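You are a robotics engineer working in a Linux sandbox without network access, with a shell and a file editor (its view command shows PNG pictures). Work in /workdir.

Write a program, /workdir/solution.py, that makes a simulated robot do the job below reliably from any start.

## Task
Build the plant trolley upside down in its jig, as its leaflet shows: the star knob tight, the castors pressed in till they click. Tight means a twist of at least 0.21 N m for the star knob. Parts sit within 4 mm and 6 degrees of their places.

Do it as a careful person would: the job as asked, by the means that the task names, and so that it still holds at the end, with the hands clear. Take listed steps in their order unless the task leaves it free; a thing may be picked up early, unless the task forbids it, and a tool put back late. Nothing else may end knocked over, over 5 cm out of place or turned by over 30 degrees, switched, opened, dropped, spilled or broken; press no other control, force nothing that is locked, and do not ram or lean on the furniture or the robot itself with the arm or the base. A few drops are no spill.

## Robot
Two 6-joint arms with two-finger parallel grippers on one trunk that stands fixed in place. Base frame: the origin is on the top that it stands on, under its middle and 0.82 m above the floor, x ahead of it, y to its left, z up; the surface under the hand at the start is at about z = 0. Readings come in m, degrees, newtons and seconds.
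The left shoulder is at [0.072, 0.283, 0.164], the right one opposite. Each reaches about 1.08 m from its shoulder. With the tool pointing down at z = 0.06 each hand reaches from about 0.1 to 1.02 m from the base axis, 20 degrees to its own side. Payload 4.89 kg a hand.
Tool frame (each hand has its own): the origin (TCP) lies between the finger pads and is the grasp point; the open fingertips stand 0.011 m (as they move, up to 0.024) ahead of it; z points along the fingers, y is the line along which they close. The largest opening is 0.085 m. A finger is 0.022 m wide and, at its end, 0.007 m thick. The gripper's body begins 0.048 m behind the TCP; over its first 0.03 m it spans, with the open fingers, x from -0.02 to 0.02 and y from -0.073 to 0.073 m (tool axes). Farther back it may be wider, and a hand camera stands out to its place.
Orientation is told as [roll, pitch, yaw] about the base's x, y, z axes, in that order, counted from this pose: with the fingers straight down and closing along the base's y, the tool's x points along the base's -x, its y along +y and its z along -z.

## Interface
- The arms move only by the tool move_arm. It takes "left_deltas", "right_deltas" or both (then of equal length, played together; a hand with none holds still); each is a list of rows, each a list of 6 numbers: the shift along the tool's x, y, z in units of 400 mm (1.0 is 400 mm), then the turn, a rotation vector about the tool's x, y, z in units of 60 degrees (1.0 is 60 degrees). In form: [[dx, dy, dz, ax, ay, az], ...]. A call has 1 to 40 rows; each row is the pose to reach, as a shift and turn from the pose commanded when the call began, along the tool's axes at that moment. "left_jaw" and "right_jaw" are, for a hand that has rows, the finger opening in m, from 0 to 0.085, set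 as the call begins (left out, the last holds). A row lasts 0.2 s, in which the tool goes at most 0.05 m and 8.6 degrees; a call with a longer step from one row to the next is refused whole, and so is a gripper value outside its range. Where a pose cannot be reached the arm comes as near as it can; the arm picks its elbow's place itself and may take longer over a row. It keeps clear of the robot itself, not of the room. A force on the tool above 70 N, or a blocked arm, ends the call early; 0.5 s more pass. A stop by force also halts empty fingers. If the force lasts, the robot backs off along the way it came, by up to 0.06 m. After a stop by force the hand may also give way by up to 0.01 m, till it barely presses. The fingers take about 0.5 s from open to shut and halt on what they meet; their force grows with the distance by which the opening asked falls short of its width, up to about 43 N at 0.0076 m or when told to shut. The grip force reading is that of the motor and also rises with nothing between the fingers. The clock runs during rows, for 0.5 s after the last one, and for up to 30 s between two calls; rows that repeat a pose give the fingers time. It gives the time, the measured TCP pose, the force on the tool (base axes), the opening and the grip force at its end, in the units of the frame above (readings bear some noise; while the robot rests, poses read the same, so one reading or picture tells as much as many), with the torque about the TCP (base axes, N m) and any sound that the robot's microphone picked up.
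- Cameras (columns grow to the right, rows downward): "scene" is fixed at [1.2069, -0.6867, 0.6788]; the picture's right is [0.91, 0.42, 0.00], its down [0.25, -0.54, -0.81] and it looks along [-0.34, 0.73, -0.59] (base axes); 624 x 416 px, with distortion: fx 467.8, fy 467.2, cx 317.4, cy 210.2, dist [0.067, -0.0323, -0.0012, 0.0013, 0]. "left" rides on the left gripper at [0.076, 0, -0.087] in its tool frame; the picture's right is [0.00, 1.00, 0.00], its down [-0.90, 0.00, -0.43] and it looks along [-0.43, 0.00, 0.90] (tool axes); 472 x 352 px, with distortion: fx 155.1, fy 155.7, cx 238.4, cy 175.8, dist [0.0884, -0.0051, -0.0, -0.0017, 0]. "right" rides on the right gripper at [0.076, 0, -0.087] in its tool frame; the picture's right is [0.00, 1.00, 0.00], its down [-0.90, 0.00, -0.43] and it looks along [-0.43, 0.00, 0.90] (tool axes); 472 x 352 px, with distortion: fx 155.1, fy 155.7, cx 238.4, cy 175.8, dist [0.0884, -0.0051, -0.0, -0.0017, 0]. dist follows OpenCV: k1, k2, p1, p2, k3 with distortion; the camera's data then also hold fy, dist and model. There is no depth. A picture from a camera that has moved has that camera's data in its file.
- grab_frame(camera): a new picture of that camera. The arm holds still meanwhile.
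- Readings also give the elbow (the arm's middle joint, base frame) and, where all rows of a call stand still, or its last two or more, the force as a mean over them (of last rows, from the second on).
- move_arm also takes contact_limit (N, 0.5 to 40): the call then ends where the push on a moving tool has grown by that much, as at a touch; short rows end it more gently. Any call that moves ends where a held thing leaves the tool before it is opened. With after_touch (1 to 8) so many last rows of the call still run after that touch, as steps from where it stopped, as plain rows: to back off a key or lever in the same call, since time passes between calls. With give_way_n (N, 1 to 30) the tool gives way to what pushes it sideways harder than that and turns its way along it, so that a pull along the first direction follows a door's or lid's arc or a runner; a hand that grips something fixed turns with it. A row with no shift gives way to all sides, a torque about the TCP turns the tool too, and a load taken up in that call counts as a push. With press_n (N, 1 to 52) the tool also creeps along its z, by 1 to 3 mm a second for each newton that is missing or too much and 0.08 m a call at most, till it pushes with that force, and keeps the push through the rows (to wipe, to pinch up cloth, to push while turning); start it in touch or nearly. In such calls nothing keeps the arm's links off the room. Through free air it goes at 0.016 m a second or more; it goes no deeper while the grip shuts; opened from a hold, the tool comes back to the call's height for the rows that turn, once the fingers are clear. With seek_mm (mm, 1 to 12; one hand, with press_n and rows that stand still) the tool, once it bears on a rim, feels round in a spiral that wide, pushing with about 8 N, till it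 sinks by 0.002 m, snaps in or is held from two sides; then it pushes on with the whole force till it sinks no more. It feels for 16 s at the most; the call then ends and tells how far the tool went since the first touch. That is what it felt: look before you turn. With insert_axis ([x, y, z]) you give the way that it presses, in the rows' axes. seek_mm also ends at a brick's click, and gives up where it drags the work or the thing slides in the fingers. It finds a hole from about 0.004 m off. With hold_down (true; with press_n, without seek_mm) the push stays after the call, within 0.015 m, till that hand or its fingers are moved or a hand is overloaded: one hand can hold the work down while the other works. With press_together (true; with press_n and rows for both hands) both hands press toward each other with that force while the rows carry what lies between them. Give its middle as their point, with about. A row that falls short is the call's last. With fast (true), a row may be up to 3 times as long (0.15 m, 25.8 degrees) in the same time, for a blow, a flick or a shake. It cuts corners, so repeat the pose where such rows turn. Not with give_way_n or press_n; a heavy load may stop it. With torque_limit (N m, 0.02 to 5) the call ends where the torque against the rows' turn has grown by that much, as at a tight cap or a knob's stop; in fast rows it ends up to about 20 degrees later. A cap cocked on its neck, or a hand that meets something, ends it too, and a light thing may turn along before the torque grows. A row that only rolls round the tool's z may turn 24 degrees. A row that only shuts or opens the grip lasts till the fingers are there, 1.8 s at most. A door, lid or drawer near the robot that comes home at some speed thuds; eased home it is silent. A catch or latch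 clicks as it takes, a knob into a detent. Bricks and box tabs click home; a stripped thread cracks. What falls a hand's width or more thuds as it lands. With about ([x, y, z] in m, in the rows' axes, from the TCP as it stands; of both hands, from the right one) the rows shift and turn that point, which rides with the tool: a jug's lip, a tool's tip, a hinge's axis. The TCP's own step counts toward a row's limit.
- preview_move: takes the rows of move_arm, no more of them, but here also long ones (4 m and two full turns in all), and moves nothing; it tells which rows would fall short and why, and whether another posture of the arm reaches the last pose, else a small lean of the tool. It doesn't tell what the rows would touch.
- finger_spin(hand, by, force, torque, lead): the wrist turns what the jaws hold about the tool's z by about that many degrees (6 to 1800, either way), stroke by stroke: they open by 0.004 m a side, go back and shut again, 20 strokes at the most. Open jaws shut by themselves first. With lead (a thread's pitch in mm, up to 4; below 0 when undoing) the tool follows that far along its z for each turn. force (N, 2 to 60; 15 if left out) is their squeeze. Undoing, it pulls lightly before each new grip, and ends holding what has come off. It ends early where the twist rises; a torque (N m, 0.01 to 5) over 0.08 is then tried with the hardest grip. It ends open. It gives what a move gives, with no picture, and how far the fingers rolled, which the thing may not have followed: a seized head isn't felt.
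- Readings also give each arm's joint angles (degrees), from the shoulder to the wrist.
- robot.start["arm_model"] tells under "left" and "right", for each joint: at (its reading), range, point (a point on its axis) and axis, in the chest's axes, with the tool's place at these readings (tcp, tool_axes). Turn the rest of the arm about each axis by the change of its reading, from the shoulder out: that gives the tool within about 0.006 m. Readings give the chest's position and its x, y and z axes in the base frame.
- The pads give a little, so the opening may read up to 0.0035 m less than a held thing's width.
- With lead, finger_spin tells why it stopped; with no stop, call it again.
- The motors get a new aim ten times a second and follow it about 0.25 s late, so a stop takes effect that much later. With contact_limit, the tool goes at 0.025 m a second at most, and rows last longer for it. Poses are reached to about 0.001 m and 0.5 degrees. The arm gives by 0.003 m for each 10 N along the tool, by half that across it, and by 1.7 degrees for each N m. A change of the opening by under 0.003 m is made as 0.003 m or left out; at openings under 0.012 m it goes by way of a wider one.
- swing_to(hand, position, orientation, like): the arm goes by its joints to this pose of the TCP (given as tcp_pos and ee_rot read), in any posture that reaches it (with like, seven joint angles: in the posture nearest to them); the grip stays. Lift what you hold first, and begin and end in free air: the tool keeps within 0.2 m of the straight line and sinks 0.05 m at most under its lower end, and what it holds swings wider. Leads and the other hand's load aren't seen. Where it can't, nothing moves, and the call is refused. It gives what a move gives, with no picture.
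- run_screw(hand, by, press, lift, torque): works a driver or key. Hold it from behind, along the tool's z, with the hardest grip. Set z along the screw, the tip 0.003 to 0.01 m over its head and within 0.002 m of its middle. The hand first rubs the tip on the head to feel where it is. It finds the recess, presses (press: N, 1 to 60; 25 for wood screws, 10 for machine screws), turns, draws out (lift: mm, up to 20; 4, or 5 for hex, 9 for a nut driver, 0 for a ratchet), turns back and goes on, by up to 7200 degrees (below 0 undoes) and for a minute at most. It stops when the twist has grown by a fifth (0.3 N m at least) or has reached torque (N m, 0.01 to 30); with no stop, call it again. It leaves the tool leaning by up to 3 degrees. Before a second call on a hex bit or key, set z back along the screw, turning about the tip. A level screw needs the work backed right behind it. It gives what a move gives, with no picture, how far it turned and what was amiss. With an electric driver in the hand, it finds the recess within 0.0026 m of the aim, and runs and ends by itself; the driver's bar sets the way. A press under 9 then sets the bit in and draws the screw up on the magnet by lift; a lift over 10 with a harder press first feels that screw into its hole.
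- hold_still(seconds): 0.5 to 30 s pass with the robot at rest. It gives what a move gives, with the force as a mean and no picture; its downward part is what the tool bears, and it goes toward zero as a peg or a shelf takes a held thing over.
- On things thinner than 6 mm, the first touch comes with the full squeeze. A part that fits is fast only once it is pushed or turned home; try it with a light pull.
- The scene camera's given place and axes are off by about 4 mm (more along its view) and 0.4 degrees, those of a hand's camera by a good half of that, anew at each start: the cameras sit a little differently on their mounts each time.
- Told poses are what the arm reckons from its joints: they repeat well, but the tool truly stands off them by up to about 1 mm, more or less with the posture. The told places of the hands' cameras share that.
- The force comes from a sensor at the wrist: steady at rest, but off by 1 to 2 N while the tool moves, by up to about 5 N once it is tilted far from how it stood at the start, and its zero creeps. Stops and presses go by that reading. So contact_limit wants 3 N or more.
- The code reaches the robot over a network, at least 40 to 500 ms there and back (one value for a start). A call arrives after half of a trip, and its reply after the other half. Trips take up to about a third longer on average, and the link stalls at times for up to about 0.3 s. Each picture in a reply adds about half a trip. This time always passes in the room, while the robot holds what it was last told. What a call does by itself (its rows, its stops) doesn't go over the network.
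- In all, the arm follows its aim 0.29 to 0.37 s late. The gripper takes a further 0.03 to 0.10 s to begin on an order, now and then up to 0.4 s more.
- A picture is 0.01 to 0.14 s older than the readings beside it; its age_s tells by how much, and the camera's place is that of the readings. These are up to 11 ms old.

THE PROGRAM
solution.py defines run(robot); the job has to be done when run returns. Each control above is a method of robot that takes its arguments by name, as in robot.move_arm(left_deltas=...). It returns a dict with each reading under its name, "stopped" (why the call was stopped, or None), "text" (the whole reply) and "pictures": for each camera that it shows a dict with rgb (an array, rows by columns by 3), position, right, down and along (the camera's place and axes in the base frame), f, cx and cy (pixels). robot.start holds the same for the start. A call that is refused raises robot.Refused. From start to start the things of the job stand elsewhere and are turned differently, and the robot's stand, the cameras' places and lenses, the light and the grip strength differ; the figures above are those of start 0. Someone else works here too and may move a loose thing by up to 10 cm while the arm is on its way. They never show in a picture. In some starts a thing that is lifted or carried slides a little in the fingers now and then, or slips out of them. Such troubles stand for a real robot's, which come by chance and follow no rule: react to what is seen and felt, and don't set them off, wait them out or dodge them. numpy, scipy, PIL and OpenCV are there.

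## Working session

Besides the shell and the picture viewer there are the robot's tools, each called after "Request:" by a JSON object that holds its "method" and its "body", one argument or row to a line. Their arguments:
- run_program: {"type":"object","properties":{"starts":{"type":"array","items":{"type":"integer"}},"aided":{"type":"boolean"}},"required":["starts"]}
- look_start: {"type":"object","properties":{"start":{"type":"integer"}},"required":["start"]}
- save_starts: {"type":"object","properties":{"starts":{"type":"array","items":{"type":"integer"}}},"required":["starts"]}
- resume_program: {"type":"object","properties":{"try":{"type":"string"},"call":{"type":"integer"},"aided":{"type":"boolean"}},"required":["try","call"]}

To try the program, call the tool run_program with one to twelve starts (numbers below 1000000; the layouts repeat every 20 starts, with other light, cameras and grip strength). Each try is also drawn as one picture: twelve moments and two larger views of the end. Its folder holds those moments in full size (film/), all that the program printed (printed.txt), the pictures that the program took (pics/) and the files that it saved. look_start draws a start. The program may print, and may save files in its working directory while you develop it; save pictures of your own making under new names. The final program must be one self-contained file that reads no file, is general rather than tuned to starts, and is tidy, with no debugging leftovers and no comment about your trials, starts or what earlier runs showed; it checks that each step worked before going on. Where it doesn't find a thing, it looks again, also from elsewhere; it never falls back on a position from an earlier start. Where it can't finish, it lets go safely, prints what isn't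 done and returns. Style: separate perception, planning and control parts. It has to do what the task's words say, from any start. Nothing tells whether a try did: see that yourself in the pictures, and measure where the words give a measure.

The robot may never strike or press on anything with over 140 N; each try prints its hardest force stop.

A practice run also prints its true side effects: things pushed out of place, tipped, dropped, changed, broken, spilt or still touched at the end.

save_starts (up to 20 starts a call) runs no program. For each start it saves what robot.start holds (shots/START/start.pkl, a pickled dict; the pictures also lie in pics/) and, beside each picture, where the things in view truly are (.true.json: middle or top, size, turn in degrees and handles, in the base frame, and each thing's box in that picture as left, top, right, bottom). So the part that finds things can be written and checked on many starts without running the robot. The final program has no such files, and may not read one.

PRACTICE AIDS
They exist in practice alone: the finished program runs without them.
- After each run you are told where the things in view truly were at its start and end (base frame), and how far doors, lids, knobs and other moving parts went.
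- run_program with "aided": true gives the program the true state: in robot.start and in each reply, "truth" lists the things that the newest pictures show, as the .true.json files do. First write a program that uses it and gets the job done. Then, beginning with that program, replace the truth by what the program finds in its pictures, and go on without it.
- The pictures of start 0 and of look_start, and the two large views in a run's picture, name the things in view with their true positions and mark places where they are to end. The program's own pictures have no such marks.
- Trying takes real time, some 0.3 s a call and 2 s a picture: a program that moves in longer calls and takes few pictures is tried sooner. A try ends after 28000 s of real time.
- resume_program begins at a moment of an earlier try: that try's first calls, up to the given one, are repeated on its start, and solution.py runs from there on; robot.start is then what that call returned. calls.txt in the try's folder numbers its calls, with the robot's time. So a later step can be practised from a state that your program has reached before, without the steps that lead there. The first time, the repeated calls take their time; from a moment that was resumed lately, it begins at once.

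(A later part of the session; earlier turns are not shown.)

Request:
{"method": "run_program", "body": {
  "starts": [107,108,109,110],
  "aided": true
}}

```text
start 107: the program ran to its end; ended at 1100 s after 444 calls; force stops 0; side effects: none; picture: runs/018_start107/film.png
truly, at the start (base frame, m): cross beam middle [0.855, -0.125, 0.024], turned -180.0 degrees; wide washer middle [0.95, 0.2, 0.026], turned 90.0 degrees; end guard middle [0.926, -0.295, 0.021], turned 180.0 degrees; castor socket middle [0.955, 0.305, 0.027], turned 90.0 degrees; end guard middle [0.93, -0.203, 0.021], turned 90.0 degrees; castor socket middle [0.955, 0.365, 0.027], turned 90.0 degrees; end guard middle [0.82, -0.299, 0.021], turned -90.0 degrees; castor socket middle [0.955, 0.425, 0.027], turned 90.0 degrees; end guard middle [0.816, -0.207, 0.021], turned 180.0 degrees; castor socket middle [0.955, 0.485, 0.027], turned 90.0 degrees; star knob middle [0.76, 0.2, 0.023], turned 90.0 degrees; twin castor middle [0.755, 0.354, 0.049], turned 90.0 degrees; twin castor middle [0.755, 0.469, 0.049], turned 90.0 degrees; twin castor middle [0.84, 0.354, 0.049], turned 90.0 degrees; twin castor middle [0.84, 0.469, 0.049], turned 90.0 degrees; trolley leaflet middle [0.569, 0.102, 0.133], turned 90.0 degrees
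truly, at the end (base frame, m): cross beam middle [0.855, 0.09, 0.024], turned -180.0 degrees; wide washer middle [0.855, 0.09, 0.037], turned 68.0 degrees; end guard middle [0.856, -0.031, 0.03], turned -90.0 degrees; castor socket middle [0.856, -0.027, 0.032], turned 72.0 degrees; end guard middle [0.735, 0.089, 0.03], turned -180.0 degrees; castor socket middle [0.971, 0.09, 0.032], turned 73.0 degrees; end guard middle [0.854, 0.209, 0.03], turned 90.0 degrees; castor socket middle [0.739, 0.089, 0.032], turned 89.0 degrees; end guard middle [0.974, 0.09, 0.03], turned 0.0 degrees; castor socket middle [0.855, 0.205, 0.032], turned 75.0 degrees; star knob middle [0.855, 0.089, 0.049], turned 62.0 degrees; twin castor middle [0.726, 0.089, 0.059], turned -180.0 degrees; twin castor middle [0.958, 0.09, 0.059], turned -180.0 degrees; twin castor middle [0.856, -0.013, 0.059], turned 90.0 degrees; twin castor middle [0.855, 0.219, 0.059], turned 91.0 degrees; shelf pin middle [0.667, -0.415, 0.005], turned 31.0 degrees
truly, parts that move: island left top drawer slides from 0 (shut) to 351 (open) mm: 0 at the start, 0 to 0 on the way, 0 at the end; island right top drawer slides from 0 (shut) to 351 (open) mm: 0 at the start, 0 to 0 on the way, 0 at the end
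[336 802] held castor SLID nom 0.43 best 0.90 shift [-0.9 -0.2 21.8] turn [ 0.   2.2 -0. ] true-est [3.3 0.7 3.3] dyaw 0 dtilt 5
Trying again: the castor slid in the fingers.
[336 802] == target 0 ('seat', '[738.2  89.6  45. ] yaw -180 tilt 0')
[338 805] held castor  nom 0.93 best 1.10 shift [-0. -0. -0.] turn [ 0. -0. -0.] true-est [3.4 0.3 2.8] dyaw -0 dtilt 5
Trying again: the castor did not go in.
[347 854] == target 1 ('seat', '[738.9  88.9  45. ] yaw -180 tilt 0')
[349 856] held castor  nom 0.91 best 1.08 shift [-0. -0. -0.] turn [ 0. -0. -0.] true-est [ 4.1 -0.4  3.7] dyaw 0 dtilt 5
Trying again: the castor did not go in.
[358 905] == target 2 ('stop', '[738.3  89.9  45. ] yaw 45 tilt 0')
[361 913] held castor  nom 0.57 best 0.92 shift [ 0.5 -0.3  3.9] turn [0.  0.4 0. ] true-est [-1.8 -1.9  2.3] dyaw 0 dtilt 6
[372 957] sight castor False 0.06 moved [0. 0. 0.] 0.0 true-est [-46.   83.7 -29.2] dyaw -163 dtilt 90
Trying again: the castor is not where it was.
[372 957] study castor [747.   98.3  60.2]
[379 974] tumbled castor at [715.6 176.7  25.1] -> [694.9 199.6  30.9] yaw -118 tilt 90 match 0.76 cover 0.39 true-est [ 0.8  0.3 -0.1] dyaw 0 dtilt 0
[379 974] searched castor True [694.9 199.6  30.9] yaw -118 tilt 90 true-est [ 0.8  0.3 -0.1] dyaw 0 dtilt 0 [([0.701, 0.182, 0.031], -118.0, 90)]
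[379 974] == plan castor left [694.9 199.6  30.9] yaw -118 tilt 90 cost 17.0 pinch 40 lean 30 -> stop [737.7  88.9  45. ] yaw 165 tilt 0 12s
[390 1018] sight socket False 0.00 moved [0. 0. 0.] 0.0 true-est [ 0.3  0.1 -0. ] dyaw 0 dtilt -0
The trolley is built.
[444 1100] real 2109 s, cpu 171 s

start 108: the program ran to its end; ended at 947 s after 397 calls; force stops 0; side effects: none; picture: runs/018_start108/film.png
truly, at the start (base frame, m): cross beam middle [0.855, -0.125, 0.024], turned 180.0 degrees; wide washer middle [0.95, 0.2, 0.026], turned 90.0 degrees; end guard middle [0.926, -0.295, 0.021], turned 180.0 degrees; castor socket middle [0.955, 0.305, 0.027], turned 90.0 degrees; end guard middle [0.93, -0.204, 0.021], turned 90.0 degrees; castor socket middle [0.955, 0.365, 0.027], turned 90.0 degrees; end guard middle [0.82, -0.299, 0.021], turned -90.0 degrees; castor socket middle [0.955, 0.425, 0.027], turned 90.0 degrees; end guard middle [0.816, -0.207, 0.021], turned 180.0 degrees; castor socket middle [0.955, 0.485, 0.027], turned 90.0 degrees; star knob middle [0.76, 0.2, 0.023], turned 90.0 degrees; twin castor middle [0.755, 0.354, 0.049], turned 90.0 degrees; twin castor middle [0.755, 0.469, 0.049], turned 90.0 degrees; twin castor middle [0.84, 0.354, 0.049], turned 90.0 degrees; twin castor middle [0.84, 0.469, 0.049], turned 90.0 degrees; wooden dowel middle [0.416, 0.385, 0.007], turned -91.0 degrees
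truly, at the end (base frame, m): cross beam middle [0.856, 0.089, 0.024], turned -180.0 degrees; wide washer middle [0.855, 0.09, 0.038], turned 67.0 degrees; end guard middle [0.856, -0.032, 0.03], turned -91.0 degrees; castor socket middle [0.856, -0.027, 0.032], turned 71.0 degrees; end guard middle [0.737, 0.089, 0.03], turned -180.0 degrees; castor socket middle [0.74, 0.089, 0.032], turned 54.0 degrees; end guard middle [0.856, 0.209, 0.03], turned 90.0 degrees; castor socket middle [0.972, 0.09, 0.032], turned 85.0 degrees; end guard middle [0.976, 0.09, 0.03], turned 0.0 degrees; castor socket middle [0.856, 0.205, 0.032], turned 72.0 degrees; star knob middle [0.856, 0.089, 0.049], turned 146.0 degrees; twin castor middle [0.727, 0.088, 0.059], turned 180.0 degrees; twin castor middle [0.959, 0.09, 0.059], turned -179.0 degrees; twin castor middle [0.856, -0.014, 0.059], turned 91.0 degrees; twin castor middle [0.856, 0.218, 0.059], turned 91.0 degrees; shelf pin middle [0.667, -0.415, 0.005], turned 31.0 degrees
truly, parts that move: island left top drawer slides from 0 (shut) to 351 (open) mm: 0 at the start, 0 to 0 on the way, 0 at the end; island right top drawer slides from 0 (shut) to 351 (open) mm: 0 at the start, 0 to 0 on the way, 0 at the end
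Trying again: the fingers missed the star knob.
[82 205] study star knob [759.7 200.9  22.5]
[89 221] tumbled star knob at [721.6 266.4  21.6] -> [723.5 263.3  33. ] yaw 138 tilt 0 match 0.89 cover 1.00 true-est [1.3 0.5 0.5] dyaw 0 dtilt 0
[89 221] searched star knob True [723.5 263.3  33. ] yaw 138 tilt 0 true-est [1.3 0.5 0.5] dyaw 0 dtilt 0 [([0.724, 0.263, 0.023], 84.0, 0)]
The trolley is built.
[397 946] real 1638 s, cpu 142 s

start 109: the program ran to its end; ended at 1238 s after 502 calls; force stops 0; side effects: none; picture: runs/018_start109/film.png
truly, at the start (base frame, m): cross beam middle [0.855, -0.125, 0.024], turned 180.0 degrees; wide washer middle [0.95, 0.2, 0.026], turned 90.0 degrees; end guard middle [0.926, -0.295, 0.021], turned 180.0 degrees; castor socket middle [0.955, 0.305, 0.027], turned 90.0 degrees; end guard middle [0.93, -0.204, 0.021], turned 90.0 degrees; castor socket middle [0.955, 0.365, 0.027], turned 90.0 degrees; end guard middle [0.82, -0.299, 0.021], turned -90.0 degrees; castor socket middle [0.955, 0.425, 0.027], turned 90.0 degrees; end guard middle [0.816, -0.207, 0.021], turned 180.0 degrees; castor socket middle [0.955, 0.485, 0.027], turned 90.0 degrees; star knob middle [0.76, 0.2, 0.023], turned 90.0 degrees; twin castor middle [0.755, 0.354, 0.049], turned 90.0 degrees; twin castor middle [0.755, 0.469, 0.049], turned 90.0 degrees; twin castor middle [0.84, 0.354, 0.049], turned 90.0 degrees; twin castor middle [0.84, 0.469, 0.049], turned 90.0 degrees; wooden dowel middle [0.416, 0.385, 0.007], turned -91.0 degrees
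truly, at the end (base frame, m): cross beam middle [0.855, 0.089, 0.024], turned -179.0 degrees; wide washer middle [0.855, 0.09, 0.037], turned 74.0 degrees; end guard middle [0.856, -0.03, 0.03], turned -90.0 degrees; castor socket middle [0.856, -0.027, 0.032], turned 74.0 degrees; end guard middle [0.735, 0.087, 0.03], turned -179.0 degrees; castor socket middle [0.854, 0.205, 0.032], turned 72.0 degrees; end guard middle [0.854, 0.209, 0.03], turned 90.0 degrees; castor socket middle [0.971, 0.091, 0.032], turned 80.0 degrees; end guard middle [0.975, 0.092, 0.03], turned 1.0 degrees; castor socket middle [0.739, 0.087, 0.032], turned 55.0 degrees; star knob middle [0.855, 0.089, 0.049], turned 64.0 degrees; twin castor middle [0.856, -0.013, 0.059], turned 90.0 degrees; twin castor middle [0.958, 0.091, 0.059], turned -179.0 degrees; twin castor middle [0.726, 0.087, 0.059], turned -179.0 degrees; twin castor middle [0.854, 0.219, 0.059], turned 91.0 degrees; shelf pin middle [0.667, -0.415, 0.005], turned 31.0 degrees
truly, parts that move: island left top drawer slides from 0 (shut) to 351 (open) mm: 0 at the start, 0 to 0 on the way, 0 at the end; island right top drawer slides from 0 (shut) to 351 (open) mm: 0 at the start, 0 to 0 on the way, 0 at the end
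 0.024], 180.0, 0)]
[63 188] == plan cross beam right [ 883.5 -142.2   37. ] yaw 180 tilt 1 cost 19.9 plain lean 8 -> seat [856.1  89.9  36. ] yaw -0 tilt 0 0s
[185 594]    ! move_arm ['stopped in row 3 (left hand): the held thing left the tool; the commanded pose is now the measured one']
Trying again: the end guard slipped out.
[186 595] study end guard [752.  -16.6  65.8]
[193 613] tumbled end guard at [752.5 -16.4  27.3] -> [756.6 -11.8  30. ] yaw -149 tilt 0 match 0.98 cover 0.87 true-est [-0.4 -1.3  0. ] dyaw -0 dtilt 0
[193 613] searched end guard True [756.6 -11.8  30. ] yaw -149 tilt 0 true-est [-0.4 -1.3  0. ] dyaw -0 dtilt 0 [([0.753, -0.015, 0.021], -149.0, 0)]
[333 871] held castor SLID nom 0.44 best 0.85 shift [-5.5 -0.  20.9] turn [0.  5.5 0. ] true-est [1.  0.6 4.6] dyaw 0 dtilt 4
Trying again: the castor slid in the fingers.
[333 871] == target 0 ('stop', '[855.6 205.9  45. ] yaw 105 tilt 0')
[337 885] held castor  nom 0.83 best 1.00 shift [-0.   0.1 -0. ] turn [-0. -0.  0.] true-est [ 0.9 -2.   4. ] dyaw -0 dtilt 5
[404 1009]    ! move_arm ['heard: thud', 'stopped in row 12 (left hand): the held thing left the tool; the commanded pose is now the measured one']
Trying again: the castor slipped out.
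[410 1024] study castor [701.2 118.5  25.1]
[417 1042] tumbled castor at [701.2 112.5  25.1] -> [689.3 135.   38.3] yaw -32 tilt 91 match 0.79 cover 0.19 true-est [-0.4 -0.7  1.6] dyaw 3 dtilt 2
[417 1042] searched castor True [689.3 135.   38.3] yaw -32 tilt 91 true-est [-0.4 -0.7  1.6] dyaw 3 dtilt 2 [([0.692, 0.117, 0.034], -29.0, 93)]
[417 1042] == plan castor right [689.3 135.   38.3] yaw -32 tilt 91 cost 26.2 pinch 40 lean 25 -> stop [ 746.1 -198.4   31. ] yaw -30 tilt 90 14s
[427 1083] held castor  nom 0.76 best 0.93 shift [ 0.   0.2 -0. ] turn [0. 0. 0.] true-est [-2.1 -0.2  1.2] dyaw 4 dtilt -0
[431 1090] study castor [ 751.1 -216.    30.2]
[437 1103] tumbled castor at [ 753.  -229.4   25.1] -> [ 743.4 -198.6   30.7] yaw -25 tilt 89 match 0.78 cover 0.33 true-est [-0.8  0.1 -0.1] dyaw 0 dtilt 1
[437 1103] searched castor True [ 743.4 -198.6   30.7] yaw -25 tilt 89 true-est [-0.8  0.1 -0.1] dyaw 0 dtilt 1 [([0.749, -0.216, 0.031], -25.0, 90)]
[437 1103] == plan castor right [ 743.4 -198.6   30.7] yaw -25 tilt 89 cost 16.4 pinch 40 lean 29 -> stop [740.2  88.   45. ] yaw -149 tilt 0 14s
[449 1148] sight socket False 0.00 moved [0. 0. 0.] 0.0 true-est [-1.2 -1.  -0. ] dyaw 0 dtilt -0
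The trolley is built.
[502 1238] real 1989 s, cpu 205 s

start 110: the program ran to its end; ended at 895 s after 382 calls; force stops 0; side effects: none; picture: runs/018_start110/film.png
truly, at the start (base frame, m): cross beam middle [0.855, -0.125, 0.024], turned -180.0 degrees; wide washer middle [0.95, 0.2, 0.026], turned 90.0 degrees; end guard middle [0.926, -0.295, 0.021], turned 180.0 degrees; castor socket middle [0.955, 0.305, 0.027], turned 90.0 degrees; end guard middle [0.93, -0.203, 0.021], turned 90.0 degrees; castor socket middle [0.955, 0.365, 0.027], turned 90.0 degrees; end guard middle [0.82, -0.299, 0.021], turned -90.0 degrees; castor socket middle [0.955, 0.425, 0.027], turned 90.0 degrees; end guard middle [0.816, -0.207, 0.021], turned 180.0 degrees; castor socket middle [0.955, 0.485, 0.027], turned 90.0 degrees; star knob middle [0.76, 0.2, 0.023], turned 90.0 degrees; twin castor middle [0.755, 0.354, 0.049], turned 90.0 degrees; twin castor middle [0.755, 0.469, 0.049], turned 90.0 degrees; twin castor middle [0.84, 0.354, 0.049], turned 90.0 degrees; twin castor middle [0.84, 0.469, 0.049], turned 90.0 degrees; trolley leaflet middle [0.574, 0.075, 0.133], turned 90.0 degrees
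truly, at the end (base frame, m): cross beam middle [0.856, 0.09, 0.024], turned -180.0 degrees; wide washer middle [0.856, 0.089, 0.037], turned 67.0 degrees; end guard middle [0.856, -0.03, 0.03], turned -90.0 degrees; castor socket middle [0.856, -0.027, 0.032], turned 73.0 degrees; end guard middle [0.737, 0.089, 0.03], turned -180.0 degrees; castor socket middle [0.972, 0.089, 0.032], turned 74.0 degrees; end guard middle [0.856, 0.209, 0.03], turned 90.0 degrees; castor socket middle [0.856, 0.205, 0.032], turned 74.0 degrees; end guard middle [0.976, 0.09, 0.03], turned 0.0 degrees; castor socket middle [0.74, 0.089, 0.032], turned 54.0 degrees; star knob middle [0.856, 0.089, 0.049], turned 79.0 degrees; twin castor middle [0.856, -0.013, 0.059], turned 90.0 degrees; twin castor middle [0.959, 0.09, 0.059], turned 180.0 degrees; twin castor middle [0.727, 0.089, 0.059], turned -179.0 degrees; twin castor middle [0.856, 0.219, 0.059], turned 90.0 degrees; shelf pin middle [0.667, -0.415, 0.005], turned 31.0 degrees
truly, parts that move: island left top drawer slides from 0 (shut) to 351 (open) mm: 0 at the start, 0 to 0 on the way, 0 at the end; island right top drawer slides from 0 (shut) to 351 (open) mm: 0 at the start, 0 to 0 on the way, 0 at the end
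The trolley is built.
[382 894] real 1593 s, cpu 143 s
```

View /workdir/runs/018_start107/film.png

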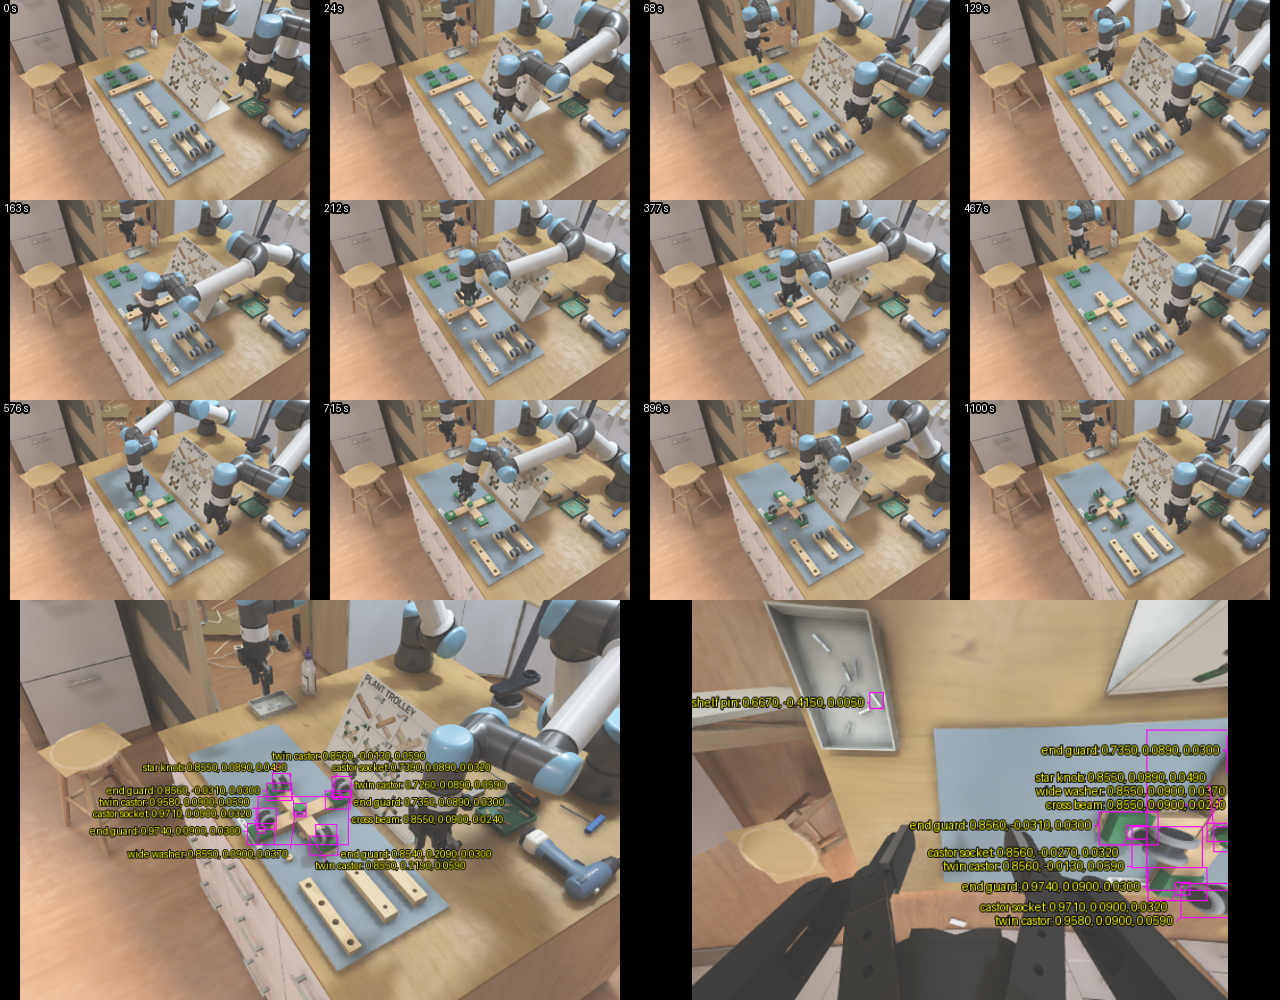

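```bash
cd /workdir && head -c 2500 runs/018_start109/printed.txt; sed -n '/^\[33[0-9] /,/^\[39[0-9] /p' runs/018_start107/log.txt | cut -c1-220; awk '$1>=330 && $1<=372' runs/018_start107/trace.txt | cut -c1-330
```

```text
Trying again: the fingers missed the cross beam.
[43 140] study cross beam [ 855.4 -124.1   24. ]
[49 151] tumbled cross beam at [ 896.8 -142.    25.2] -> [ 880.3 -142.1   36.7] yaw 180 tilt 0 match 0.85 cover 0.86 true-est [-0.4 -0.9 -0.7] dyaw 0 dtilt -0
[49 151] searched cross beam True [ 880.3 -142.1   36.7] yaw 180 tilt 0 true-est [-0.4 -0.9 -0.7] dyaw 0 dtilt -0 [([0.88, -0.143, 0.024], 180.0, 0)]
[49 151] == plan cross beam right [ 880.3 -142.1   36.7] yaw 180 tilt 0 cost 13.0 plain lean 16 -> seat [856.1  89.9  36. ] yaw -0 tilt 0 0s
Trying again: the fingers missed the cross beam.
[57 176] study cross beam [ 880.3 -142.6   24.7]
[63 188] tumbled cross beam at [ 827.8 -142.2   25.2] -> [ 883.5 -142.2   37. ] yaw 180 tilt 1 match 0.67 cover 0.88 true-est [-3.5 -0.7 -1. ] dyaw 0 dtilt -1
[63 188] searched cross beam True [ 883.5 -142.2   37. ] yaw 180 tilt 1 true-est [-3.5 -0.7 -1. ] dyaw 0 dtilt -1 [([0.88, -0.143, 0.024], 180.0, 0)]
[63 188] == plan cross beam right [ 883.5 -142.2   37. ] yaw 180 tilt 1 cost 19.9 plain lean 8 -> seat [856.1  89.9  36. ] yaw -0 tilt 0 0s
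[185 594]    ! move_arm ['stopped in row 3 (left hand): the held thing left the tool; the commanded pose is now the measured one']
Trying again: the end guard slipped out.
[186 595] study end guard [752.  -16.6  65.8]
[193 613] tumbled end guard at [752.5 -16.4  27.3] -> [756.6 -11.8  30. ] yaw -149 tilt 0 match 0.98 cover 0.87 true-est [-0.4 -1.3  0. ] dyaw -0 dtilt 0
[193 613] searched end guard True [756.6 -11.8  30. ] yaw -149 tilt 0 true-est [-0.4 -1.3  0. ] dyaw -0 dtilt 0 [([0.753, -0.015, 0.021], -149.0, 0)]
[333 871] held castor SLID nom 0.44 best 0.85 shift [-5.5 -0.  20.9] turn [0.  5.5 0. ] true-est [1.  0.6 4.6] dyaw 0 dtilt 4
Trying again: the castor slid in the fingers.
[333 871] == target 0 ('stop', '[855.6 205.9  45. ] yaw 105 tilt 0')
[337 885] held castor  nom 0.83 best 1.00 shift [-0.   0.1 -0. ] turn [-0. -0.  0.] true-est [ 0.9 -2.   4. ] dyaw -0 dtilt 5
[404 1009]    ! move_arm ['heard: thud', 'stopped in row 12 (left hand): the held thing left the tool; the commanded pose is now the measured one']
Trying again: the castor slipped out.
[410 1024] study castor [701.2 118.5  25.1]
[417 1042] tumbled castor at [701.2 112.5  25.1] -> [689.3 135.   38.3] yaw -32 tilt 91 match 0.79 cover 0.19 true-est [-0.4 -0.7  1.6] dyaw 3 dtilt 2
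[417 1042] searched castor True [689.3 135.   38.3] yaw -32 tilt 91 true-est [-0.4 -0.7  1.6] dyaw 3 dtilt 2 [([0.692, 0.117, 0.034], -[332 792] gripped 0.79 shift [-1.   0.4 -0.1] true-est [ 1.3 -1.5  0.8] dyaw 0 dtilt 0
[332 792] gripped w 0.0381
[336 802] held castor SLID nom 0.43 best 0.90 shift [-0.9 -0.2 21.8] turn [ 0.   2.2 -0. ] true-est [3.3 0.7 3.3] dyaw 0 dtilt 5
[336 802] setback: the castor slid in the fingers
[336 802] == target 0 ('seat', '[738.2  89.6  45. ] yaw -180 tilt 0')
[338 805] held castor  nom 0.93 best 1.10 shift [-0. -0. -0.] turn [ 0. -0. -0.] true-est [3.4 0.3 2.8] dyaw -0 dtilt 5
[338 805] sight socket True 1.00 moved [ 0.7 -0.7  0. ] 0.0 true-est [ 0.1  0.1 -0. ] dyaw 0 dtilt -0
[342 827]    ! move_arm ['the left tool went since the first touch: [0.0027, 0.0013, 0.0001]']
[344 845]    ! move_arm ['the left tool went since the first touch: [0.0027, 0.0001, -0.0001]']
[346 853]    ! move_arm ['the left tool went since the first touch: [0.0029, -0.0011, -0.006]']
[346 853] lowered 9.5
[346 853] setback: the castor did not go in
[347 854] == target 1 ('seat', '[738.9  88.9  45. ] yaw -180 tilt 0')
[349 856] held castor  nom 0.91 best 1.08 shift [-0. -0. -0.] turn [ 0. -0. -0.] true-est [ 4.1 -0.4  3.7] dyaw 0 dtilt 5
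[349 856] sight socket True 1.00 moved [-0.7  1.   0. ] 0.0 true-est [-0.3  0.1 -0. ] dyaw 0 dtilt -0
[353 878]    ! move_arm ['the left tool went since the first touch: [0.0028, 0.0008, 0.0]']
[355 896]    ! move_arm ['the left tool went since the first touch: [0.003, 0.0002, -0.0001]']
[357 904]    ! move_arm ['the left tool went since the first touch: [0.0026, -0.0004, -0.006]']
[357 904] lowered 9.4
[357 904] setback: the castor did not go in
[358 905] == target 2 ('stop', '[738.3  89.9  45. ] yaw 45 tilt 0')
[361 913] held castor  nom 0.57 best 0.92 shift [ 0.5 -0.3  3.9] turn [0.  0.4 0. ] true-est [-1.8 -1.9  2.3] dyaw 0 dtilt 6
[361 913] sight socket True 1.00 moved [-0.5 -0.9  0. ] -0.1 true-est [ 0.3  0.1 -0. ] dyaw 0 dtilt -0
[365 936]    ! move_arm ['the left tool went since the first touch: [-0.002, 0.0012, -0.0007]']
[367 948]    ! move_arm ['the left tool went since the first touch: [-0.0012, -0.0009, -0.0067]']
[367 948] lowered 2.4
[369 951] == plan castor left [737.7  88.9  47. ] yaw 45 tilt 0 cost 0.7 plain lean 0 -> seat [737.7  88.9  45. ] yaw -180 tilt 0 0s
[372 957] sight castor False 0.06 moved [0. 0. 0.] 0.0 true-est [-46.   83.7 -29.2] dyaw -163 dtilt 90
[372 957] setback: the castor is not where it was
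[372 957] study castor [747.   98.3  60.2]
[379 974] tumbled castor at [715.6 176.7  25.1] -> [694.9 199.6  30.9] yaw -118 tilt 90 match 0.76 cover 0.39 true-est [ 0.8  0.3 -0.1] dyaw 0 dtilt 0
[379 974] searched castor True [694.9 199.6  30.9] yaw -118 tilt 90 true-est [ 0.8  0.3 -0.1] dyaw 0 dtilt 0 [([0.701, 0.182, 0.031], -118.0, 90)]
[379 974] == plan castor left [694.9 199.6  30.9] yaw -118 tilt 90 cost 17.0 pinch 40 lean 30 -> stop [737.7  88.9  45. ] yaw 165 tilt 0 12s
[382 1004] sight castor True 0.86 moved [0.7 0.7 0. ] -1.9 true-est [ 0.7 -0.2 -0.1] dyaw 2 dtilt 0
[387 1012] gripped 0.71 shift [-0.2 -0.2  0. ] true-est [ 0.7 -0.5 -0.2] dyaw 2 dtilt 0
[387 1012] gripped w 0.04
[390 1018] held castor  nom 0.66 best 0.83 shift [-0.  -0.1 -0. ] turn [-0. -0.  0.] true-est [ 0.2 -0.3  1.3] dyaw 1 dtilt 2
330 790.4 move_arm {'left_deltas': 2, 'left_jaw': 0.036} [0.7552, 0.3509, 0.0719] [-0.1, 1.9, 89.7] F [-0.5, -0.2, 0.2] T [0.02, -0.1, 0.01] w 0.0381 j7 83.6 
331 791.6 move_arm {'left_deltas': 2, 'left_jaw': 0.0} [0.7552, 0.3509, 0.072] [-0.1, 1.9, 89.7] F [-0.5, -0.1, 0.4] T [0.02, -0.09, 0.0] w 0.0381 j7 83.6 
332 grab_frame {'camera': 'left'}
333 793.5 move_arm {'left_deltas': 3} [0.7552, 0.3508, 0.1132] [-0.1, 1.9, 89.7] F [-0.9, -0.1, -0.5] T [0.02, -0.15, -0.01] w 0.0381 j7 83.6 
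334 798.3 move_arm {'left_deltas': 20} [0.7167, 0.1971, 0.1363] [-0.2, -0.6, -68.6] F [-0.3, -0.1, -0.4] T [0.0, -0.04, -0.01] w 0.0381 j7 -61.2 
335 801.9 move_arm {'left_deltas': 14} [0.6906, 0.0897, 0.1516] [0.0, -0.2, -179.5] F [-0.7, -0.3, -0.2] T [0.05, -0.13, -0.02] w 0.0381 j7 -162.7 
336 grab_frame {'camera': 'left'}
337 804.8 move_arm {'left_deltas': 1} [0.6962, 0.09, 0.1758] [0.0, -2.3, -179.9] F [-0.6, 0.0, -0.1] T [0.0, -0.11, -0.03] w 0.0381 j7 -163.5 
338 grab_frame {'camera': 'left'}
339 806.5 move_arm {'left_deltas': 3} [0.7342, 0.0891, 0.1352] [0.0, -2.3, -179.9] F [-0.6, -0.1, -0.2] T [0.0, -0.09, 0.0] w 0.0381 j7 -164.3 
340 807.6 move_arm {'left_deltas': 1} [0.7343, 0.0892, 0.1279] [0.0, -2.3, -179.9] F [-0.2, 0.0, 0.0] T [-0.01, -0.06, -0.01] w 0.0381 j7 -164.3 
341 809.3 move_arm {'left_deltas': 7, 'contact_limit': 5.0} [0.7342, 0.0892, 0.1194] [0.0, -2.2, -179.9] F [-0.3, 0.0, 0.7] T [-0.04, -0.09, -0.01] w 0.0381 j7 -164.3 
342 826.7 move_arm {'left_deltas': 2, 'press_n': 8, 'seek_mm': 3} [0.737, 0.0903, 0.1193] [-0.5, -2.3, 179.9] F [-2.3, 2.6, 7.7] T [0.12, -0.08, 0.01] w 0.0381 j7 -164.5 ['the left tool went since the first touch: [0.0027, 0.0013, 0.0001]']
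343 827.9 move_arm {'left_deltas': 5, 'contact_limit': 5.0} [0.7373, 0.0896, 0.1193] [-0.4, -2.2, -179.6] F [-0.4, 0.1, 1.5] T [-0.07, -0.08, -0.01] w 0.0381 j7 -164.0 
344 845.3 move_arm {'left_deltas': 2, 'press_n': 8, 'seek_mm': 3} [0.7397, 0.0893, 0.1192] [-0.6, -2.1, 179.6] F [-0.9, 1.6, 7.3] T [0.16, -0.18, 0.01] w 0.0381 j7 -164.7 ['the left tool went since the first touch: [0.0027, 0.0001, -0.0001]']
345 846.6 move_arm {'left_deltas': 5, 'contact_limit': 5.0} [0.7398, 0.0893, 0.1193] [-0.3, -2.2, 180.0] F [-0.9, -0.2, 2.0] T [0.01, -0.08, -0.02] w 0.0381 j7 -164.4 
346 853.2 move_arm {'left_deltas': 2, 'press_n': 8, 'seek_mm': 6} [0.7424, 0.0882, 0.1133] [-0.3, -2.2, -179.5] F [-0.3, -0.2, 1.6] T [0.02, -0.09, 0.0] w 0.0381 j7 -163.9 ['the left tool went since the first touch: [0.0029, -0.0011, -0.006]', 'stopped in row 2 (left hand): it sank and bears again, or is held from two sides; the
347 854.4 move_arm {'left_deltas': 2} [0.7427, 0.0879, 0.1487] [-0.3, -2.2, -179.5] F [0.1, -0.1, -0.3] T [0.02, -0.01, -0.03] w 0.0381 j7 -163.9 
348 855.7 move_arm {'left_deltas': 2} [0.6973, 0.0885, 0.1749] [-0.3, -2.1, -179.5] F [-0.3, -0.2, -0.3] T [0.04, -0.08, -0.01] w 0.0381 j7 -162.9 
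349 grab_frame {'camera': 'left'}
350 857.5 move_arm {'left_deltas': 3} [0.7337, 0.0902, 0.1353] [-0.3, -2.2, -179.5] F [-0.9, -0.1, 0.2] T [0.03, -0.15, -0.01] w 0.0381 j7 -163.9 
351 858.5 move_arm {'left_deltas': 1} [0.7334, 0.0901, 0.1274] [0.1, -2.4, 180.0] F [-0.5, -0.1, 0.3] T [0.02, -0.09, 0.01] w 0.0381 j7 -164.5 
352 860.1 move_arm {'left_deltas': 7, 'contact_limit': 5.0} [0.7336, 0.0898, 0.1191] [0.2, -2.4, 180.0] F [-0.1, -0.4, 1.5] T [0.04, -0.07, -0.01] w 0.0381 j7 -164.5 
353 877.5 move_arm {'left_deltas': 2, 'press_n': 8, 'seek_mm': 3} [0.7371, 0.0904, 0.1192] [-0.3, -2.1, 179.3] F [-0.9, 2.0, 7.4] T [0.17, -0.16, 0.01] w 0.0381 j7 -165.1 ['the left tool went since the first touch: [0.0028, 0.0008, 0.0]']
354 878.8 move_arm {'left_deltas': 5, 'contact_limit': 5.0} [0.7372, 0.09, 0.1193] [-0.1, -2.2, 179.7] F [-0.7, -0.4, 1.0] T [-0.01, -0.08, -0.01] w 0.0381 j7 -164.7 
355 896.2 move_arm {'left_deltas': 2, 'press_n': 8, 'seek_mm': 3} [0.7397, 0.0908, 0.1194] [-0.4, -2.1, 179.3] F [-1.2, 2.0, 8.5] T [0.2, -0.07, 0.02] w 0.0381 j7 -165.1 ['the left tool went since the first touch: [0.003, 0.0002, -0.0001]']
356 897.5 move_arm {'left_deltas': 5, 'contact_limit': 5.0} [0.7398, 0.0904, 0.1195] [-0.2, -2.1, 179.9] F [-0.9, -0.6, 2.0] T [0.04, -0.06, -0.01] w 0.0381 j7 -164.6 
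357 903.9 move_arm {'left_deltas': 2, 'press_n': 8, 'seek_mm': 6} [0.7422, 0.0899, 0.1132] [0.1, -2.1, -179.7] F [0.0, -0.4, 0.8] T [0.04, -0.09, -0.02] w 0.0381 j7 -164.3 ['the left tool went since the first touch: [0.0026, -0.0004, -0.006]', 'stopped in row 2 (left hand): it sank and bears again, or is held from two sides; the
358 905.1 move_arm {'left_deltas': 2} [0.7425, 0.0897, 0.1487] [0.1, -2.1, -179.7] F [-0.4, 0.1, 0.0] T [-0.01, -0.06, -0.02] w 0.0381 j7 -164.3 
359 910.5 move_arm {'left_deltas': 20} [0.7601, 0.1105, 0.1665] [1.0, 0.1, -24.6] F [-0.8, -0.3, -0.5] T [0.04, -0.14, -0.02] w 0.0381 j7 -10.6 
360 913.1 move_arm {'left_deltas': 9} [0.7679, 0.1192, 0.1753] [-0.1, -2.2, 44.8] F [-0.9, -0.3, -0.4] T [0.05, -0.15, 0.0] w 0.0381 j7 58.4 
361 grab_frame {'camera': 'left'}
362 915.9 move_arm {'left_deltas': 3} [0.7407, 0.0922, 0.1393] [0.0, -2.7, 44.7] F [-0.4, -0.1, 0.1] T [0.01, -0.06, -0.01] w 0.0381 j7 61.0 
363 916.9 move_arm {'left_deltas': 1} [0.7411, 0.0922, 0.1312] [0.0, -2.6, 44.7] F [-0.6, -0.3, 0.5] T [0.04, -0.1, 0.0] w 0.0381 j7 60.9 
364 918.6 move_arm {'left_deltas': 6, 'contact_limit': 5.0} [0.7406, 0.0922, 0.1242] [0.0, -2.6, 44.7] F [-0.7, -0.3, 1.3] T [0.05, -0.12, -0.01] w 0.0381 j7 60.9 
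365 936.0 move_arm {'left_deltas': 2, 'press_n': 8, 'seek_mm': 3} [0.7388, 0.0934, 0.123] [-0.6, -2.2, 43.9] F [-1.1, -2.6, 8.7] T [-0.23, 0.05, -0.01] w 0.0381 j7 59.9 ['the left tool went since the first touch: [-0.002, 0.0012, -0.0007]']
366 937.3 move_arm {'left_deltas': 4, 'contact_limit': 5.0} [0.739, 0.0947, 0.1229] [-0.4, -2.3, 44.8] F [0.2, -0.6, 1.2] T [0.02, -0.04, -0.01] w 0.0381 j7 60.7 
367 948.3 move_arm {'left_deltas': 2, 'press_n': 8, 'seek_mm': 3} [0.7372, 0.0937, 0.1161] [0.2, -1.7, 44.7] F [-1.4, 0.0, 1.0] T [-0.05, -0.07, -0.01] w 0.0381 j7 60.7 ['the left tool went since the first touch: [-0.0012, -0.0009, -0.0067]', 'stopped in row 2 (left hand): it sank and bears again, or is held from two sides; the 
368 949.7 move_arm {'left_deltas': 2, 'left_jaw': 0.052} [0.7372, 0.0937, 0.1161] [0.2, -1.7, 44.7] F [-0.5, 0.0, 0.4] T [-0.02, -0.09, -0.01] w 0.0515 j7 60.7 
369 950.7 move_arm {'left_deltas': 1} [0.7369, 0.0941, 0.133] [0.2, -1.7, 44.7] F [-0.9, -0.2, -0.3] T [0.03, -0.14, -0.02] w 0.0521 j7 60.7 
370 955.6 move_arm {'left_deltas': 20, 'left_jaw': 0.052} [0.7189, 0.0703, 0.1508] [0.3, 0.4, -111.5] F [-0.5, -0.6, -0.1] T [0.09, -0.09, -0.02] w 0.0515 j7 -93.8 
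371 957.0 move_arm {'left_deltas': 3} [0.7164, 0.0667, 0.1539] [0.0, -0.1, -134.8] F [-0.4, 0.0, -0.1] T [0.01, -0.06, -0.01] w 0.0515 j7 -116.9 
372 grab_frame {'camera': 'left'}
```

```bash
cd /workdir && awk '$1>=36 && $1<=78' runs/018_start109/trace.txt | cut -c1-330; sed -n '/^\[3[0-9] /,/^\[8[0-9] /p' runs/018_start109/log.txt | cut -c1-200 | head -30; cat dev/s7.py; cat dev/held.py
```

```text
36 129.7 move_arm {'right_deltas': 20, 'right_jaw': 0.058} [0.7622, -0.1468, 0.1189] [-1.5, 3.2, 156.5] F [1.5, -1.6, 1.3] T [0.22, 0.23, 0.01] w 0.058 j7 -145.3 
37 131.3 move_arm {'right_deltas': 3} [0.7628, -0.1247, 0.107] [0.0, 4.1, -180.0] F [0.9, -0.7, 1.2] T [0.1, 0.14, 0.0] w 0.058 j7 -167.1 
38 grab_frame {'camera': 'right'}
39 133.4 move_arm {'right_deltas': 3} [0.8066, -0.1247, 0.069] [0.0, 4.0, 180.0] F [1.1, -0.9, 0.7] T [0.11, 0.18, 0.01] w 0.058 j7 -167.8 
40 135.5 move_arm {'right_deltas': 8, 'contact_limit': 5.0} [0.807, -0.1242, 0.056] [0.1, 4.1, 180.0] F [1.9, -0.8, 2.4] T [0.09, 0.28, 0.01] w 0.0583 j7 -167.7 
41 136.9 move_arm {'right_deltas': 2, 'right_jaw': 0.058} [0.807, -0.1243, 0.056] [0.0, 4.1, 180.0] F [1.3, -1.0, 1.5] T [0.11, 0.23, 0.0] w 0.058 j7 -167.7 
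42 138.1 move_arm {'right_deltas': 1} [0.807, -0.1243, 0.0693] [0.0, 4.1, 180.0] F [1.5, -1.0, 0.6] T [0.13, 0.23, 0.01] w 0.058 j7 -167.7 
43 139.6 move_arm {'right_deltas': 2} [0.807, -0.1242, 0.1036] [0.0, 4.1, 180.0] F [0.7, -0.8, 1.5] T [0.11, 0.13, -0.01] w 0.058 j7 -167.7 
44 142.6 move_arm {'right_deltas': 10, 'right_jaw': 0.085} [0.8627, -0.1429, 0.0991] [0.2, 0.1, 110.0] F [0.4, -0.6, 0.3] T [0.08, 0.08, 0.01] w 0.0852 j7 -100.1 
45 grab_frame {'camera': 'right'}
46 146.9 move_arm {'right_deltas': 14, 'right_jaw': 0.085} [0.8357, -0.1245, 0.0984] [0.2, 0.0, 0.1] F [1.4, -1.2, 0.6] T [0.18, 0.19, 0.01] w 0.0852 j7 11.5 
47 grab_frame {'camera': 'right'}
48 151.4 move_arm {'right_deltas': 14, 'right_jaw': 0.085} [0.8623, -0.1052, 0.0991] [-0.1, 0.1, -110.2] F [1.4, -1.0, 0.5] T [0.13, 0.19, 0.0] w 0.0852 j7 122.6 
49 grab_frame {'camera': 'right'}
50 161.5 move_arm {'right_deltas': 20, 'right_jaw': 0.058} [0.8142, -0.1245, 0.0984] [-5.5, -6.4, 39.0] F [1.5, -1.3, 1.3] T [0.19, 0.26, 0.02] w 0.058 j7 -26.3 
51 166.3 move_arm {'right_deltas': 19} [0.7693, -0.1422, 0.0981] [0.5, 16.1, 179.8] F [0.9, -0.8, 0.9] T [0.13, 0.18, 0.01] w 0.058 j7 -167.7 
52 grab_frame {'camera': 'right'}
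53 168.7 move_arm {'right_deltas': 4} [0.8275, -0.1419, 0.0715] [0.4, 16.0, 179.7] F [1.1, -0.9, 1.9] T [0.1, 0.24, 0.02] w 0.058 j7 -168.6 
54 171.7 move_arm {'right_deltas': 8, 'contact_limit': 5.0} [0.8271, -0.1424, 0.0446] [0.5, 16.1, 179.7] F [1.2, -1.0, 2.8] T [0.09, 0.26, 0.02] w 0.0583 j7 -168.6 
55 173.1 move_arm {'right_deltas': 2, 'right_jaw': 0.058} [0.8272, -0.1423, 0.0446] [0.4, 16.1, 179.7] F [1.3, -1.3, 2.3] T [0.15, 0.29, 0.04] w 0.058 j7 -168.6 
56 174.5 move_arm {'right_deltas': 2} [0.8269, -0.142, 0.0713] [0.3, 16.1, 179.7] F [1.1, -0.7, 0.9] T [0.09, 0.22, 0.0] w 0.058 j7 -168.6 
57 175.9 move_arm {'right_deltas': 2} [0.8272, -0.1424, 0.1068] [0.3, 16.1, 179.7] F [0.5, -0.9, 1.1] T [0.1, 0.13, 0.0] w 0.058 j7 -168.6 
58 179.2 move_arm {'right_deltas': 11, 'right_jaw': 0.085} [0.8873, -0.161, 0.0993] [-0.1, 0.1, 110.3] F [1.2, -0.4, 0.6] T [0.04, 0.16, -0.01] w 0.0852 j7 -101.8 
59 grab_frame {'camera': 'right'}
60 183.6 move_arm {'right_deltas': 14, 'right_jaw': 0.085} [0.8602, -0.1428, 0.1] [0.1, -0.2, 0.3] F [2.2, -0.4, 0.6] T [0.05, 0.32, 0.01] w 0.0852 j7 9.7 
61 grab_frame {'camera': 'right'}
62 188.0 move_arm {'right_deltas': 14, 'right_jaw': 0.085} [0.887, -0.1237, 0.0997] [0.2, 0.0, -109.6] F [1.8, -0.9, 0.3] T [0.12, 0.26, 0.01] w 0.0852 j7 120.6 
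63 grab_frame {'camera': 'right'}
64 198.0 move_arm {'right_deltas': 20, 'right_jaw': 0.058} [0.8324, -0.1332, 0.1026] [-3.3, -2.8, 42.7] F [1.3, -0.9, 0.8] T [0.13, 0.21, 0.01] w 0.058 j7 -31.3 
65 202.7 move_arm {'right_deltas': 18} [0.7838, -0.1411, 0.105] [0.7, 8.3, 179.9] F [1.5, 0.4, 0.8] T [-0.04, 0.25, -0.02] w 0.058 j7 -168.2 
66 grab_frame {'camera': 'right'}
67 205.0 move_arm {'right_deltas': 3} [0.8299, -0.1422, 0.0712] [0.5, 8.2, 179.9] F [1.1, -0.5, 1.5] T [0.06, 0.21, 0.01] w 0.058 j7 -169.0 
68 207.6 move_arm {'right_deltas': 8, 'contact_limit': 5.0} [0.8302, -0.1425, 0.0438] [0.7, 8.3, 179.9] F [0.7, -0.9, 5.3] T [0.04, 0.27, 0.02] w 0.0583 j7 -168.9 
69 209.5 move_arm {'right_deltas': 2, 'right_jaw': 0.042} [0.83, -0.1411, 0.0453] [0.8, 8.3, 179.9] F [-0.3, 1.2, 7.8] T [0.03, 0.02, 0.05] w 0.0439 j7 -168.8 
70 211.1 move_arm {'right_deltas': 2, 'right_jaw': 0.0} [0.8302, -0.1418, 0.0452] [0.8, 8.4, 179.9] F [-0.1, -0.2, 7.1] T [0.16, -0.02, -0.06] w 0.0439 j7 -168.9 
71 grab_frame {'camera': 'right'}
72 213.4 move_arm {'right_deltas': 3} [0.8296, -0.1426, 0.0861] [0.6, 8.2, 179.9] F [1.0, -1.1, -0.5] T [0.16, 0.28, 0.0] w 0.0439 j7 -168.9 
73 215.8 move_arm {'right_deltas': 7} [0.7562, 0.091, 0.1076] [-0.1, 8.1, -179.8] F [1.0, -0.8, -0.4] T [0.12, 0.28, 0.02] w 0.0439 j7 -152.1 
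74 grab_frame {'camera': 'right'}
75 218.7 move_arm {'right_deltas': 3} [0.8045, 0.0913, 0.085] [0.4, 8.8, -179.7] F [1.0, -0.5, -0.7] T [0.06, 0.28, 0.0] w 0.0439 j7 -153.5 
76 219.9 move_arm {'right_deltas': 1} [0.8043, 0.0915, 0.0768] [0.1, 9.0, 179.7] F [1.2, -0.6, -0.8] T [0.08, 0.3, 0.02] w 0.0439 j7 -152.9 
77 222.5 move_arm {'right_deltas': 8, 'contact_limit': 5.0} [0.8047, 0.0913, 0.0475] [0.1, 9.7, 179.7] F [0.0, -0.5, 1.2] T [-0.02, -0.12, -0.05] w 0.0439 j7 -152.9 
78 223.7 move_arm {'right_deltas': 1} [0.805, 0.0913, 0.0479] [0.1, 9.4, 179.7] F [0.4, -0.4, 0.9] T [-0.03, -0.02, -0.02] w 0.0439 j7 -152.9 
[34 90] mount [-1.7  0.5  3.7] [-0.15, -0.07, -0.01] 11 0.03 marks 11
[34 90] stock True [('studded beam', [0.856, 0.09], 90), ('cross beam', [0.856, -0.125], 0), ('washer', [0.95, 0.2], 0), ('star knob', [0.76, 0.2], 0), ('end guard', [0.821, -0.207], -180), ('end guar
[34 90] board [855.2  88.9  12. ] leaflet [690.2 120.2   0. ] -1.3
[34 90] == plan cross beam right [ 856.2 -124.7   36. ] yaw 0 tilt 0 cost 2.0 plain lean 4 -> seat [856.1  89.9  36. ] yaw 180 tilt 0 0s
[38 131] sight cross beam True 1.00 moved [-0.8  0.6  0. ] -0.2 true-est [-0.4 -0.9  0. ] dyaw 0 dtilt 0
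[42 138] setback: the fingers missed the cross beam
[43 140] study cross beam [ 855.4 -124.1   24. ]
[49 151] tumbled cross beam at [ 896.8 -142.    25.2] -> [ 880.3 -142.1   36.7] yaw 180 tilt 0 match 0.85 cover 0.86 true-est [-0.4 -0.9 -0.7] dyaw 0 dtilt -0
[49 151] searched cross beam True [ 880.3 -142.1   36.7] yaw 180 tilt 0 true-est [-0.4 -0.9 -0.7] dyaw 0 dtilt -0 [([0.88, -0.143, 0.024], 180.0, 0)]
[49 151] == plan cross beam right [ 880.3 -142.1   36.7] yaw 180 tilt 0 cost 13.0 plain lean 16 -> seat [856.1  89.9  36. ] yaw -0 tilt 0 0s
[52 166] sight cross beam True 0.99 moved [-0.1 -0.4  0. ] -0.0 true-est [-0.3 -0.4 -0.7] dyaw 0 dtilt -0
[56 174] setback: the fingers missed the cross beam
[57 176] study cross beam [ 880.3 -142.6   24.7]
[63 188] tumbled cross beam at [ 827.8 -142.2   25.2] -> [ 883.5 -142.2   37. ] yaw 180 tilt 1 match 0.67 cover 0.88 true-est [-3.5 -0.7 -1. ] dyaw 0 dtilt -1
[63 188] searched cross beam True [ 883.5 -142.2   37. ] yaw 180 tilt 1 true-est [-3.5 -0.7 -1. ] dyaw 0 dtilt -1 [([0.88, -0.143, 0.024], 180.0, 0)]
[63 188] == plan cross beam right [ 883.5 -142.2   37. ] yaw 180 tilt 1 cost 19.9 plain lean 8 -> seat [856.1  89.9  36. ] yaw -0 tilt 0 0s
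[66 203] sight cross beam True 1.00 moved [-3.1 -0.8  0. ] -0.1 true-est [-0.4  0.1 -1. ] dyaw 0 dtilt -1
[71 211] gripped 1.00 shift [ 0.1 -0.5  0.2] true-est [-0.5 -1.4 -0.8] dyaw 0 dtilt -1
[71 211] gripped w 0.0439
[74 216] held cross beam  nom 0.58 best 0.92 shift [-0.4 -0.1  4.7] turn [-0.   0.6  0.1] true-est [-0.5 -1.   1.9] dyaw -0 dtilt 2
[74 216] sight studded beam True 0.94 moved [-1.1  0.9  0. ] -0.1 true-est [ 0.  -0.8 -0. ] dyaw 0 dtilt -0
[77 222] lowered -1.3
[82 228] sight cross beam True 1.00 moved [ 0.4 -0.2  0. ] -0.5 true-est [ 0.6 -0.6 -0. ] dyaw 1 dtilt -0
from lib import *
ims=[]; L=runlog(int(sys.argv[1]),sys.argv[2])
for n in map(int,sys.argv[3:]):
    b=[e for e in L if e['n']==n][0]; a=[e for e in L if e['n']<n and e['tag']=='grip'][-1]
    p=lparts(a)[a['load'][0]]; va,vb=lview(a),lview(b); h,m=find_gripped(va,a['tool'],Load(p,a['load'][1],0)); h2=find_held(vb,b['tool'],Load(p,h,0,m))
    c=va.project(carried(a['tool']@h,[p.kind.middle]))[0]
    ims+=[overlay(va,[(p.kind,a['tool']@h)],5,40,c,'A %d %.2f'%(a['n'],m)),overlay(vb,[(p.kind,b['tool']@h)],5,40,c,'B %d %.2f'%(n,DEBUG[0][0]-0.17)),overlay(vb,[(p.kind,b['tool']@h2)],5,40,c,'B best %.2f'%max(i[0] for i in DEBUG))]
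sheet(ims,3)
from lib import *
import time, collections
RUNS=eval(open('/workdir/dev/runs.txt').read()); ims=[]; n=0; rng=np.random.default_rng(0); inject='inj' in sys.argv; acc=collections.defaultdict(list)
for r,st in RUNS:
    A=None
    for e in runlog(r,st):
        if not e['load']: continue
        P=lparts(e); v=lview(e); p=P[e['load'][0]]; hold=e['load'][1].copy(); tool=e['tool']; w=p.kind.width
        if e['tag']=='grip': A=find_gripped(v,tool,Load(p,hold,w)); continue
        n+=1; hold,ma=A or find_gripped(v,tool,Load(p,hold,w))
        h=find_held(v,tool,Load(p,hold,w,ma)); nom=DEBUG[0]
        slid=tilt(inverse(hold)@h)>4 or length(place(h)-place(hold))>0.007
        b=max(DEBUG[1:] or DEBUG,key=lambda i:i[0]); q=tool@h; m=max(i[0] for i in DEBUG)
        ts=[t for t in e['truth'] if t['name']==NAMES[p.kind.name]]; c=carried(q,[p.kind.middle])[0]; t=min(ts,key=lambda t:length(np.array(t['centre'])-c),default=dict(centre=c,tilt=0))
        f=lambda h:'%s %3.0f'%(mm(carried(h,[p.kind.middle])[0]-carried(hold,[p.kind.middle])[0]),np.degrees(Rotation.from_matrix(h[:3,:3]@hold[:3,:3].T).as_rotvec()[1]))
        it=inverse(tool)
        if inject:
            if ma<0.45 or slid: continue
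            for _ in range(2):
                s=rng.uniform(0,{'castor':0.02,'washer':0.002,'socket':0.005,'star knob':0.008}.get(p.kind.name,0.01)); tip=rng.uniform(-25,25)*_; piv=it@between_pads(tool)
                wrong=inverse(piv@frame(z=s,pitch=tip)@inverse(piv))@h
                g=find_held(v,tool,Load(p,wrong,w,ma)); d=length(place(g)-place(h))*1000,tilt(inverse(g)@h)
                acc[p.kind.name].append('%.0f/%.0f'%(s*1000,tip)+('>%.0f/%.0f!'%d if d[0]>2.5 or d[1]>5 else ''))
            continue
        if slid or len(DEBUG)>1 or length(np.array(t['centre'])-c)>0.004:
            print('%d/%d:%d %-10s %s A %.2f nom %.2f %s | alt %.2f %s | true-est %s tilt %d/%.0f'%(r,st,e['n'],p.kind.name,'SLID' if slid else '    ',ma,nom[0]-0.17,f(it@nom[1]),b[0],f(it@b[1]),mm(np.array(t['centre'])-c),t['tilt'],tilt(q)))
            ims.append(overlay(v,[(p.kind.whole,q)],5,30,label='%d:%d %.2f'%(st,e['n'],m)))
print(n)
for k,a in acc.items(): print(k,' '.join(a))
if ims: sheet(ims,5)
```

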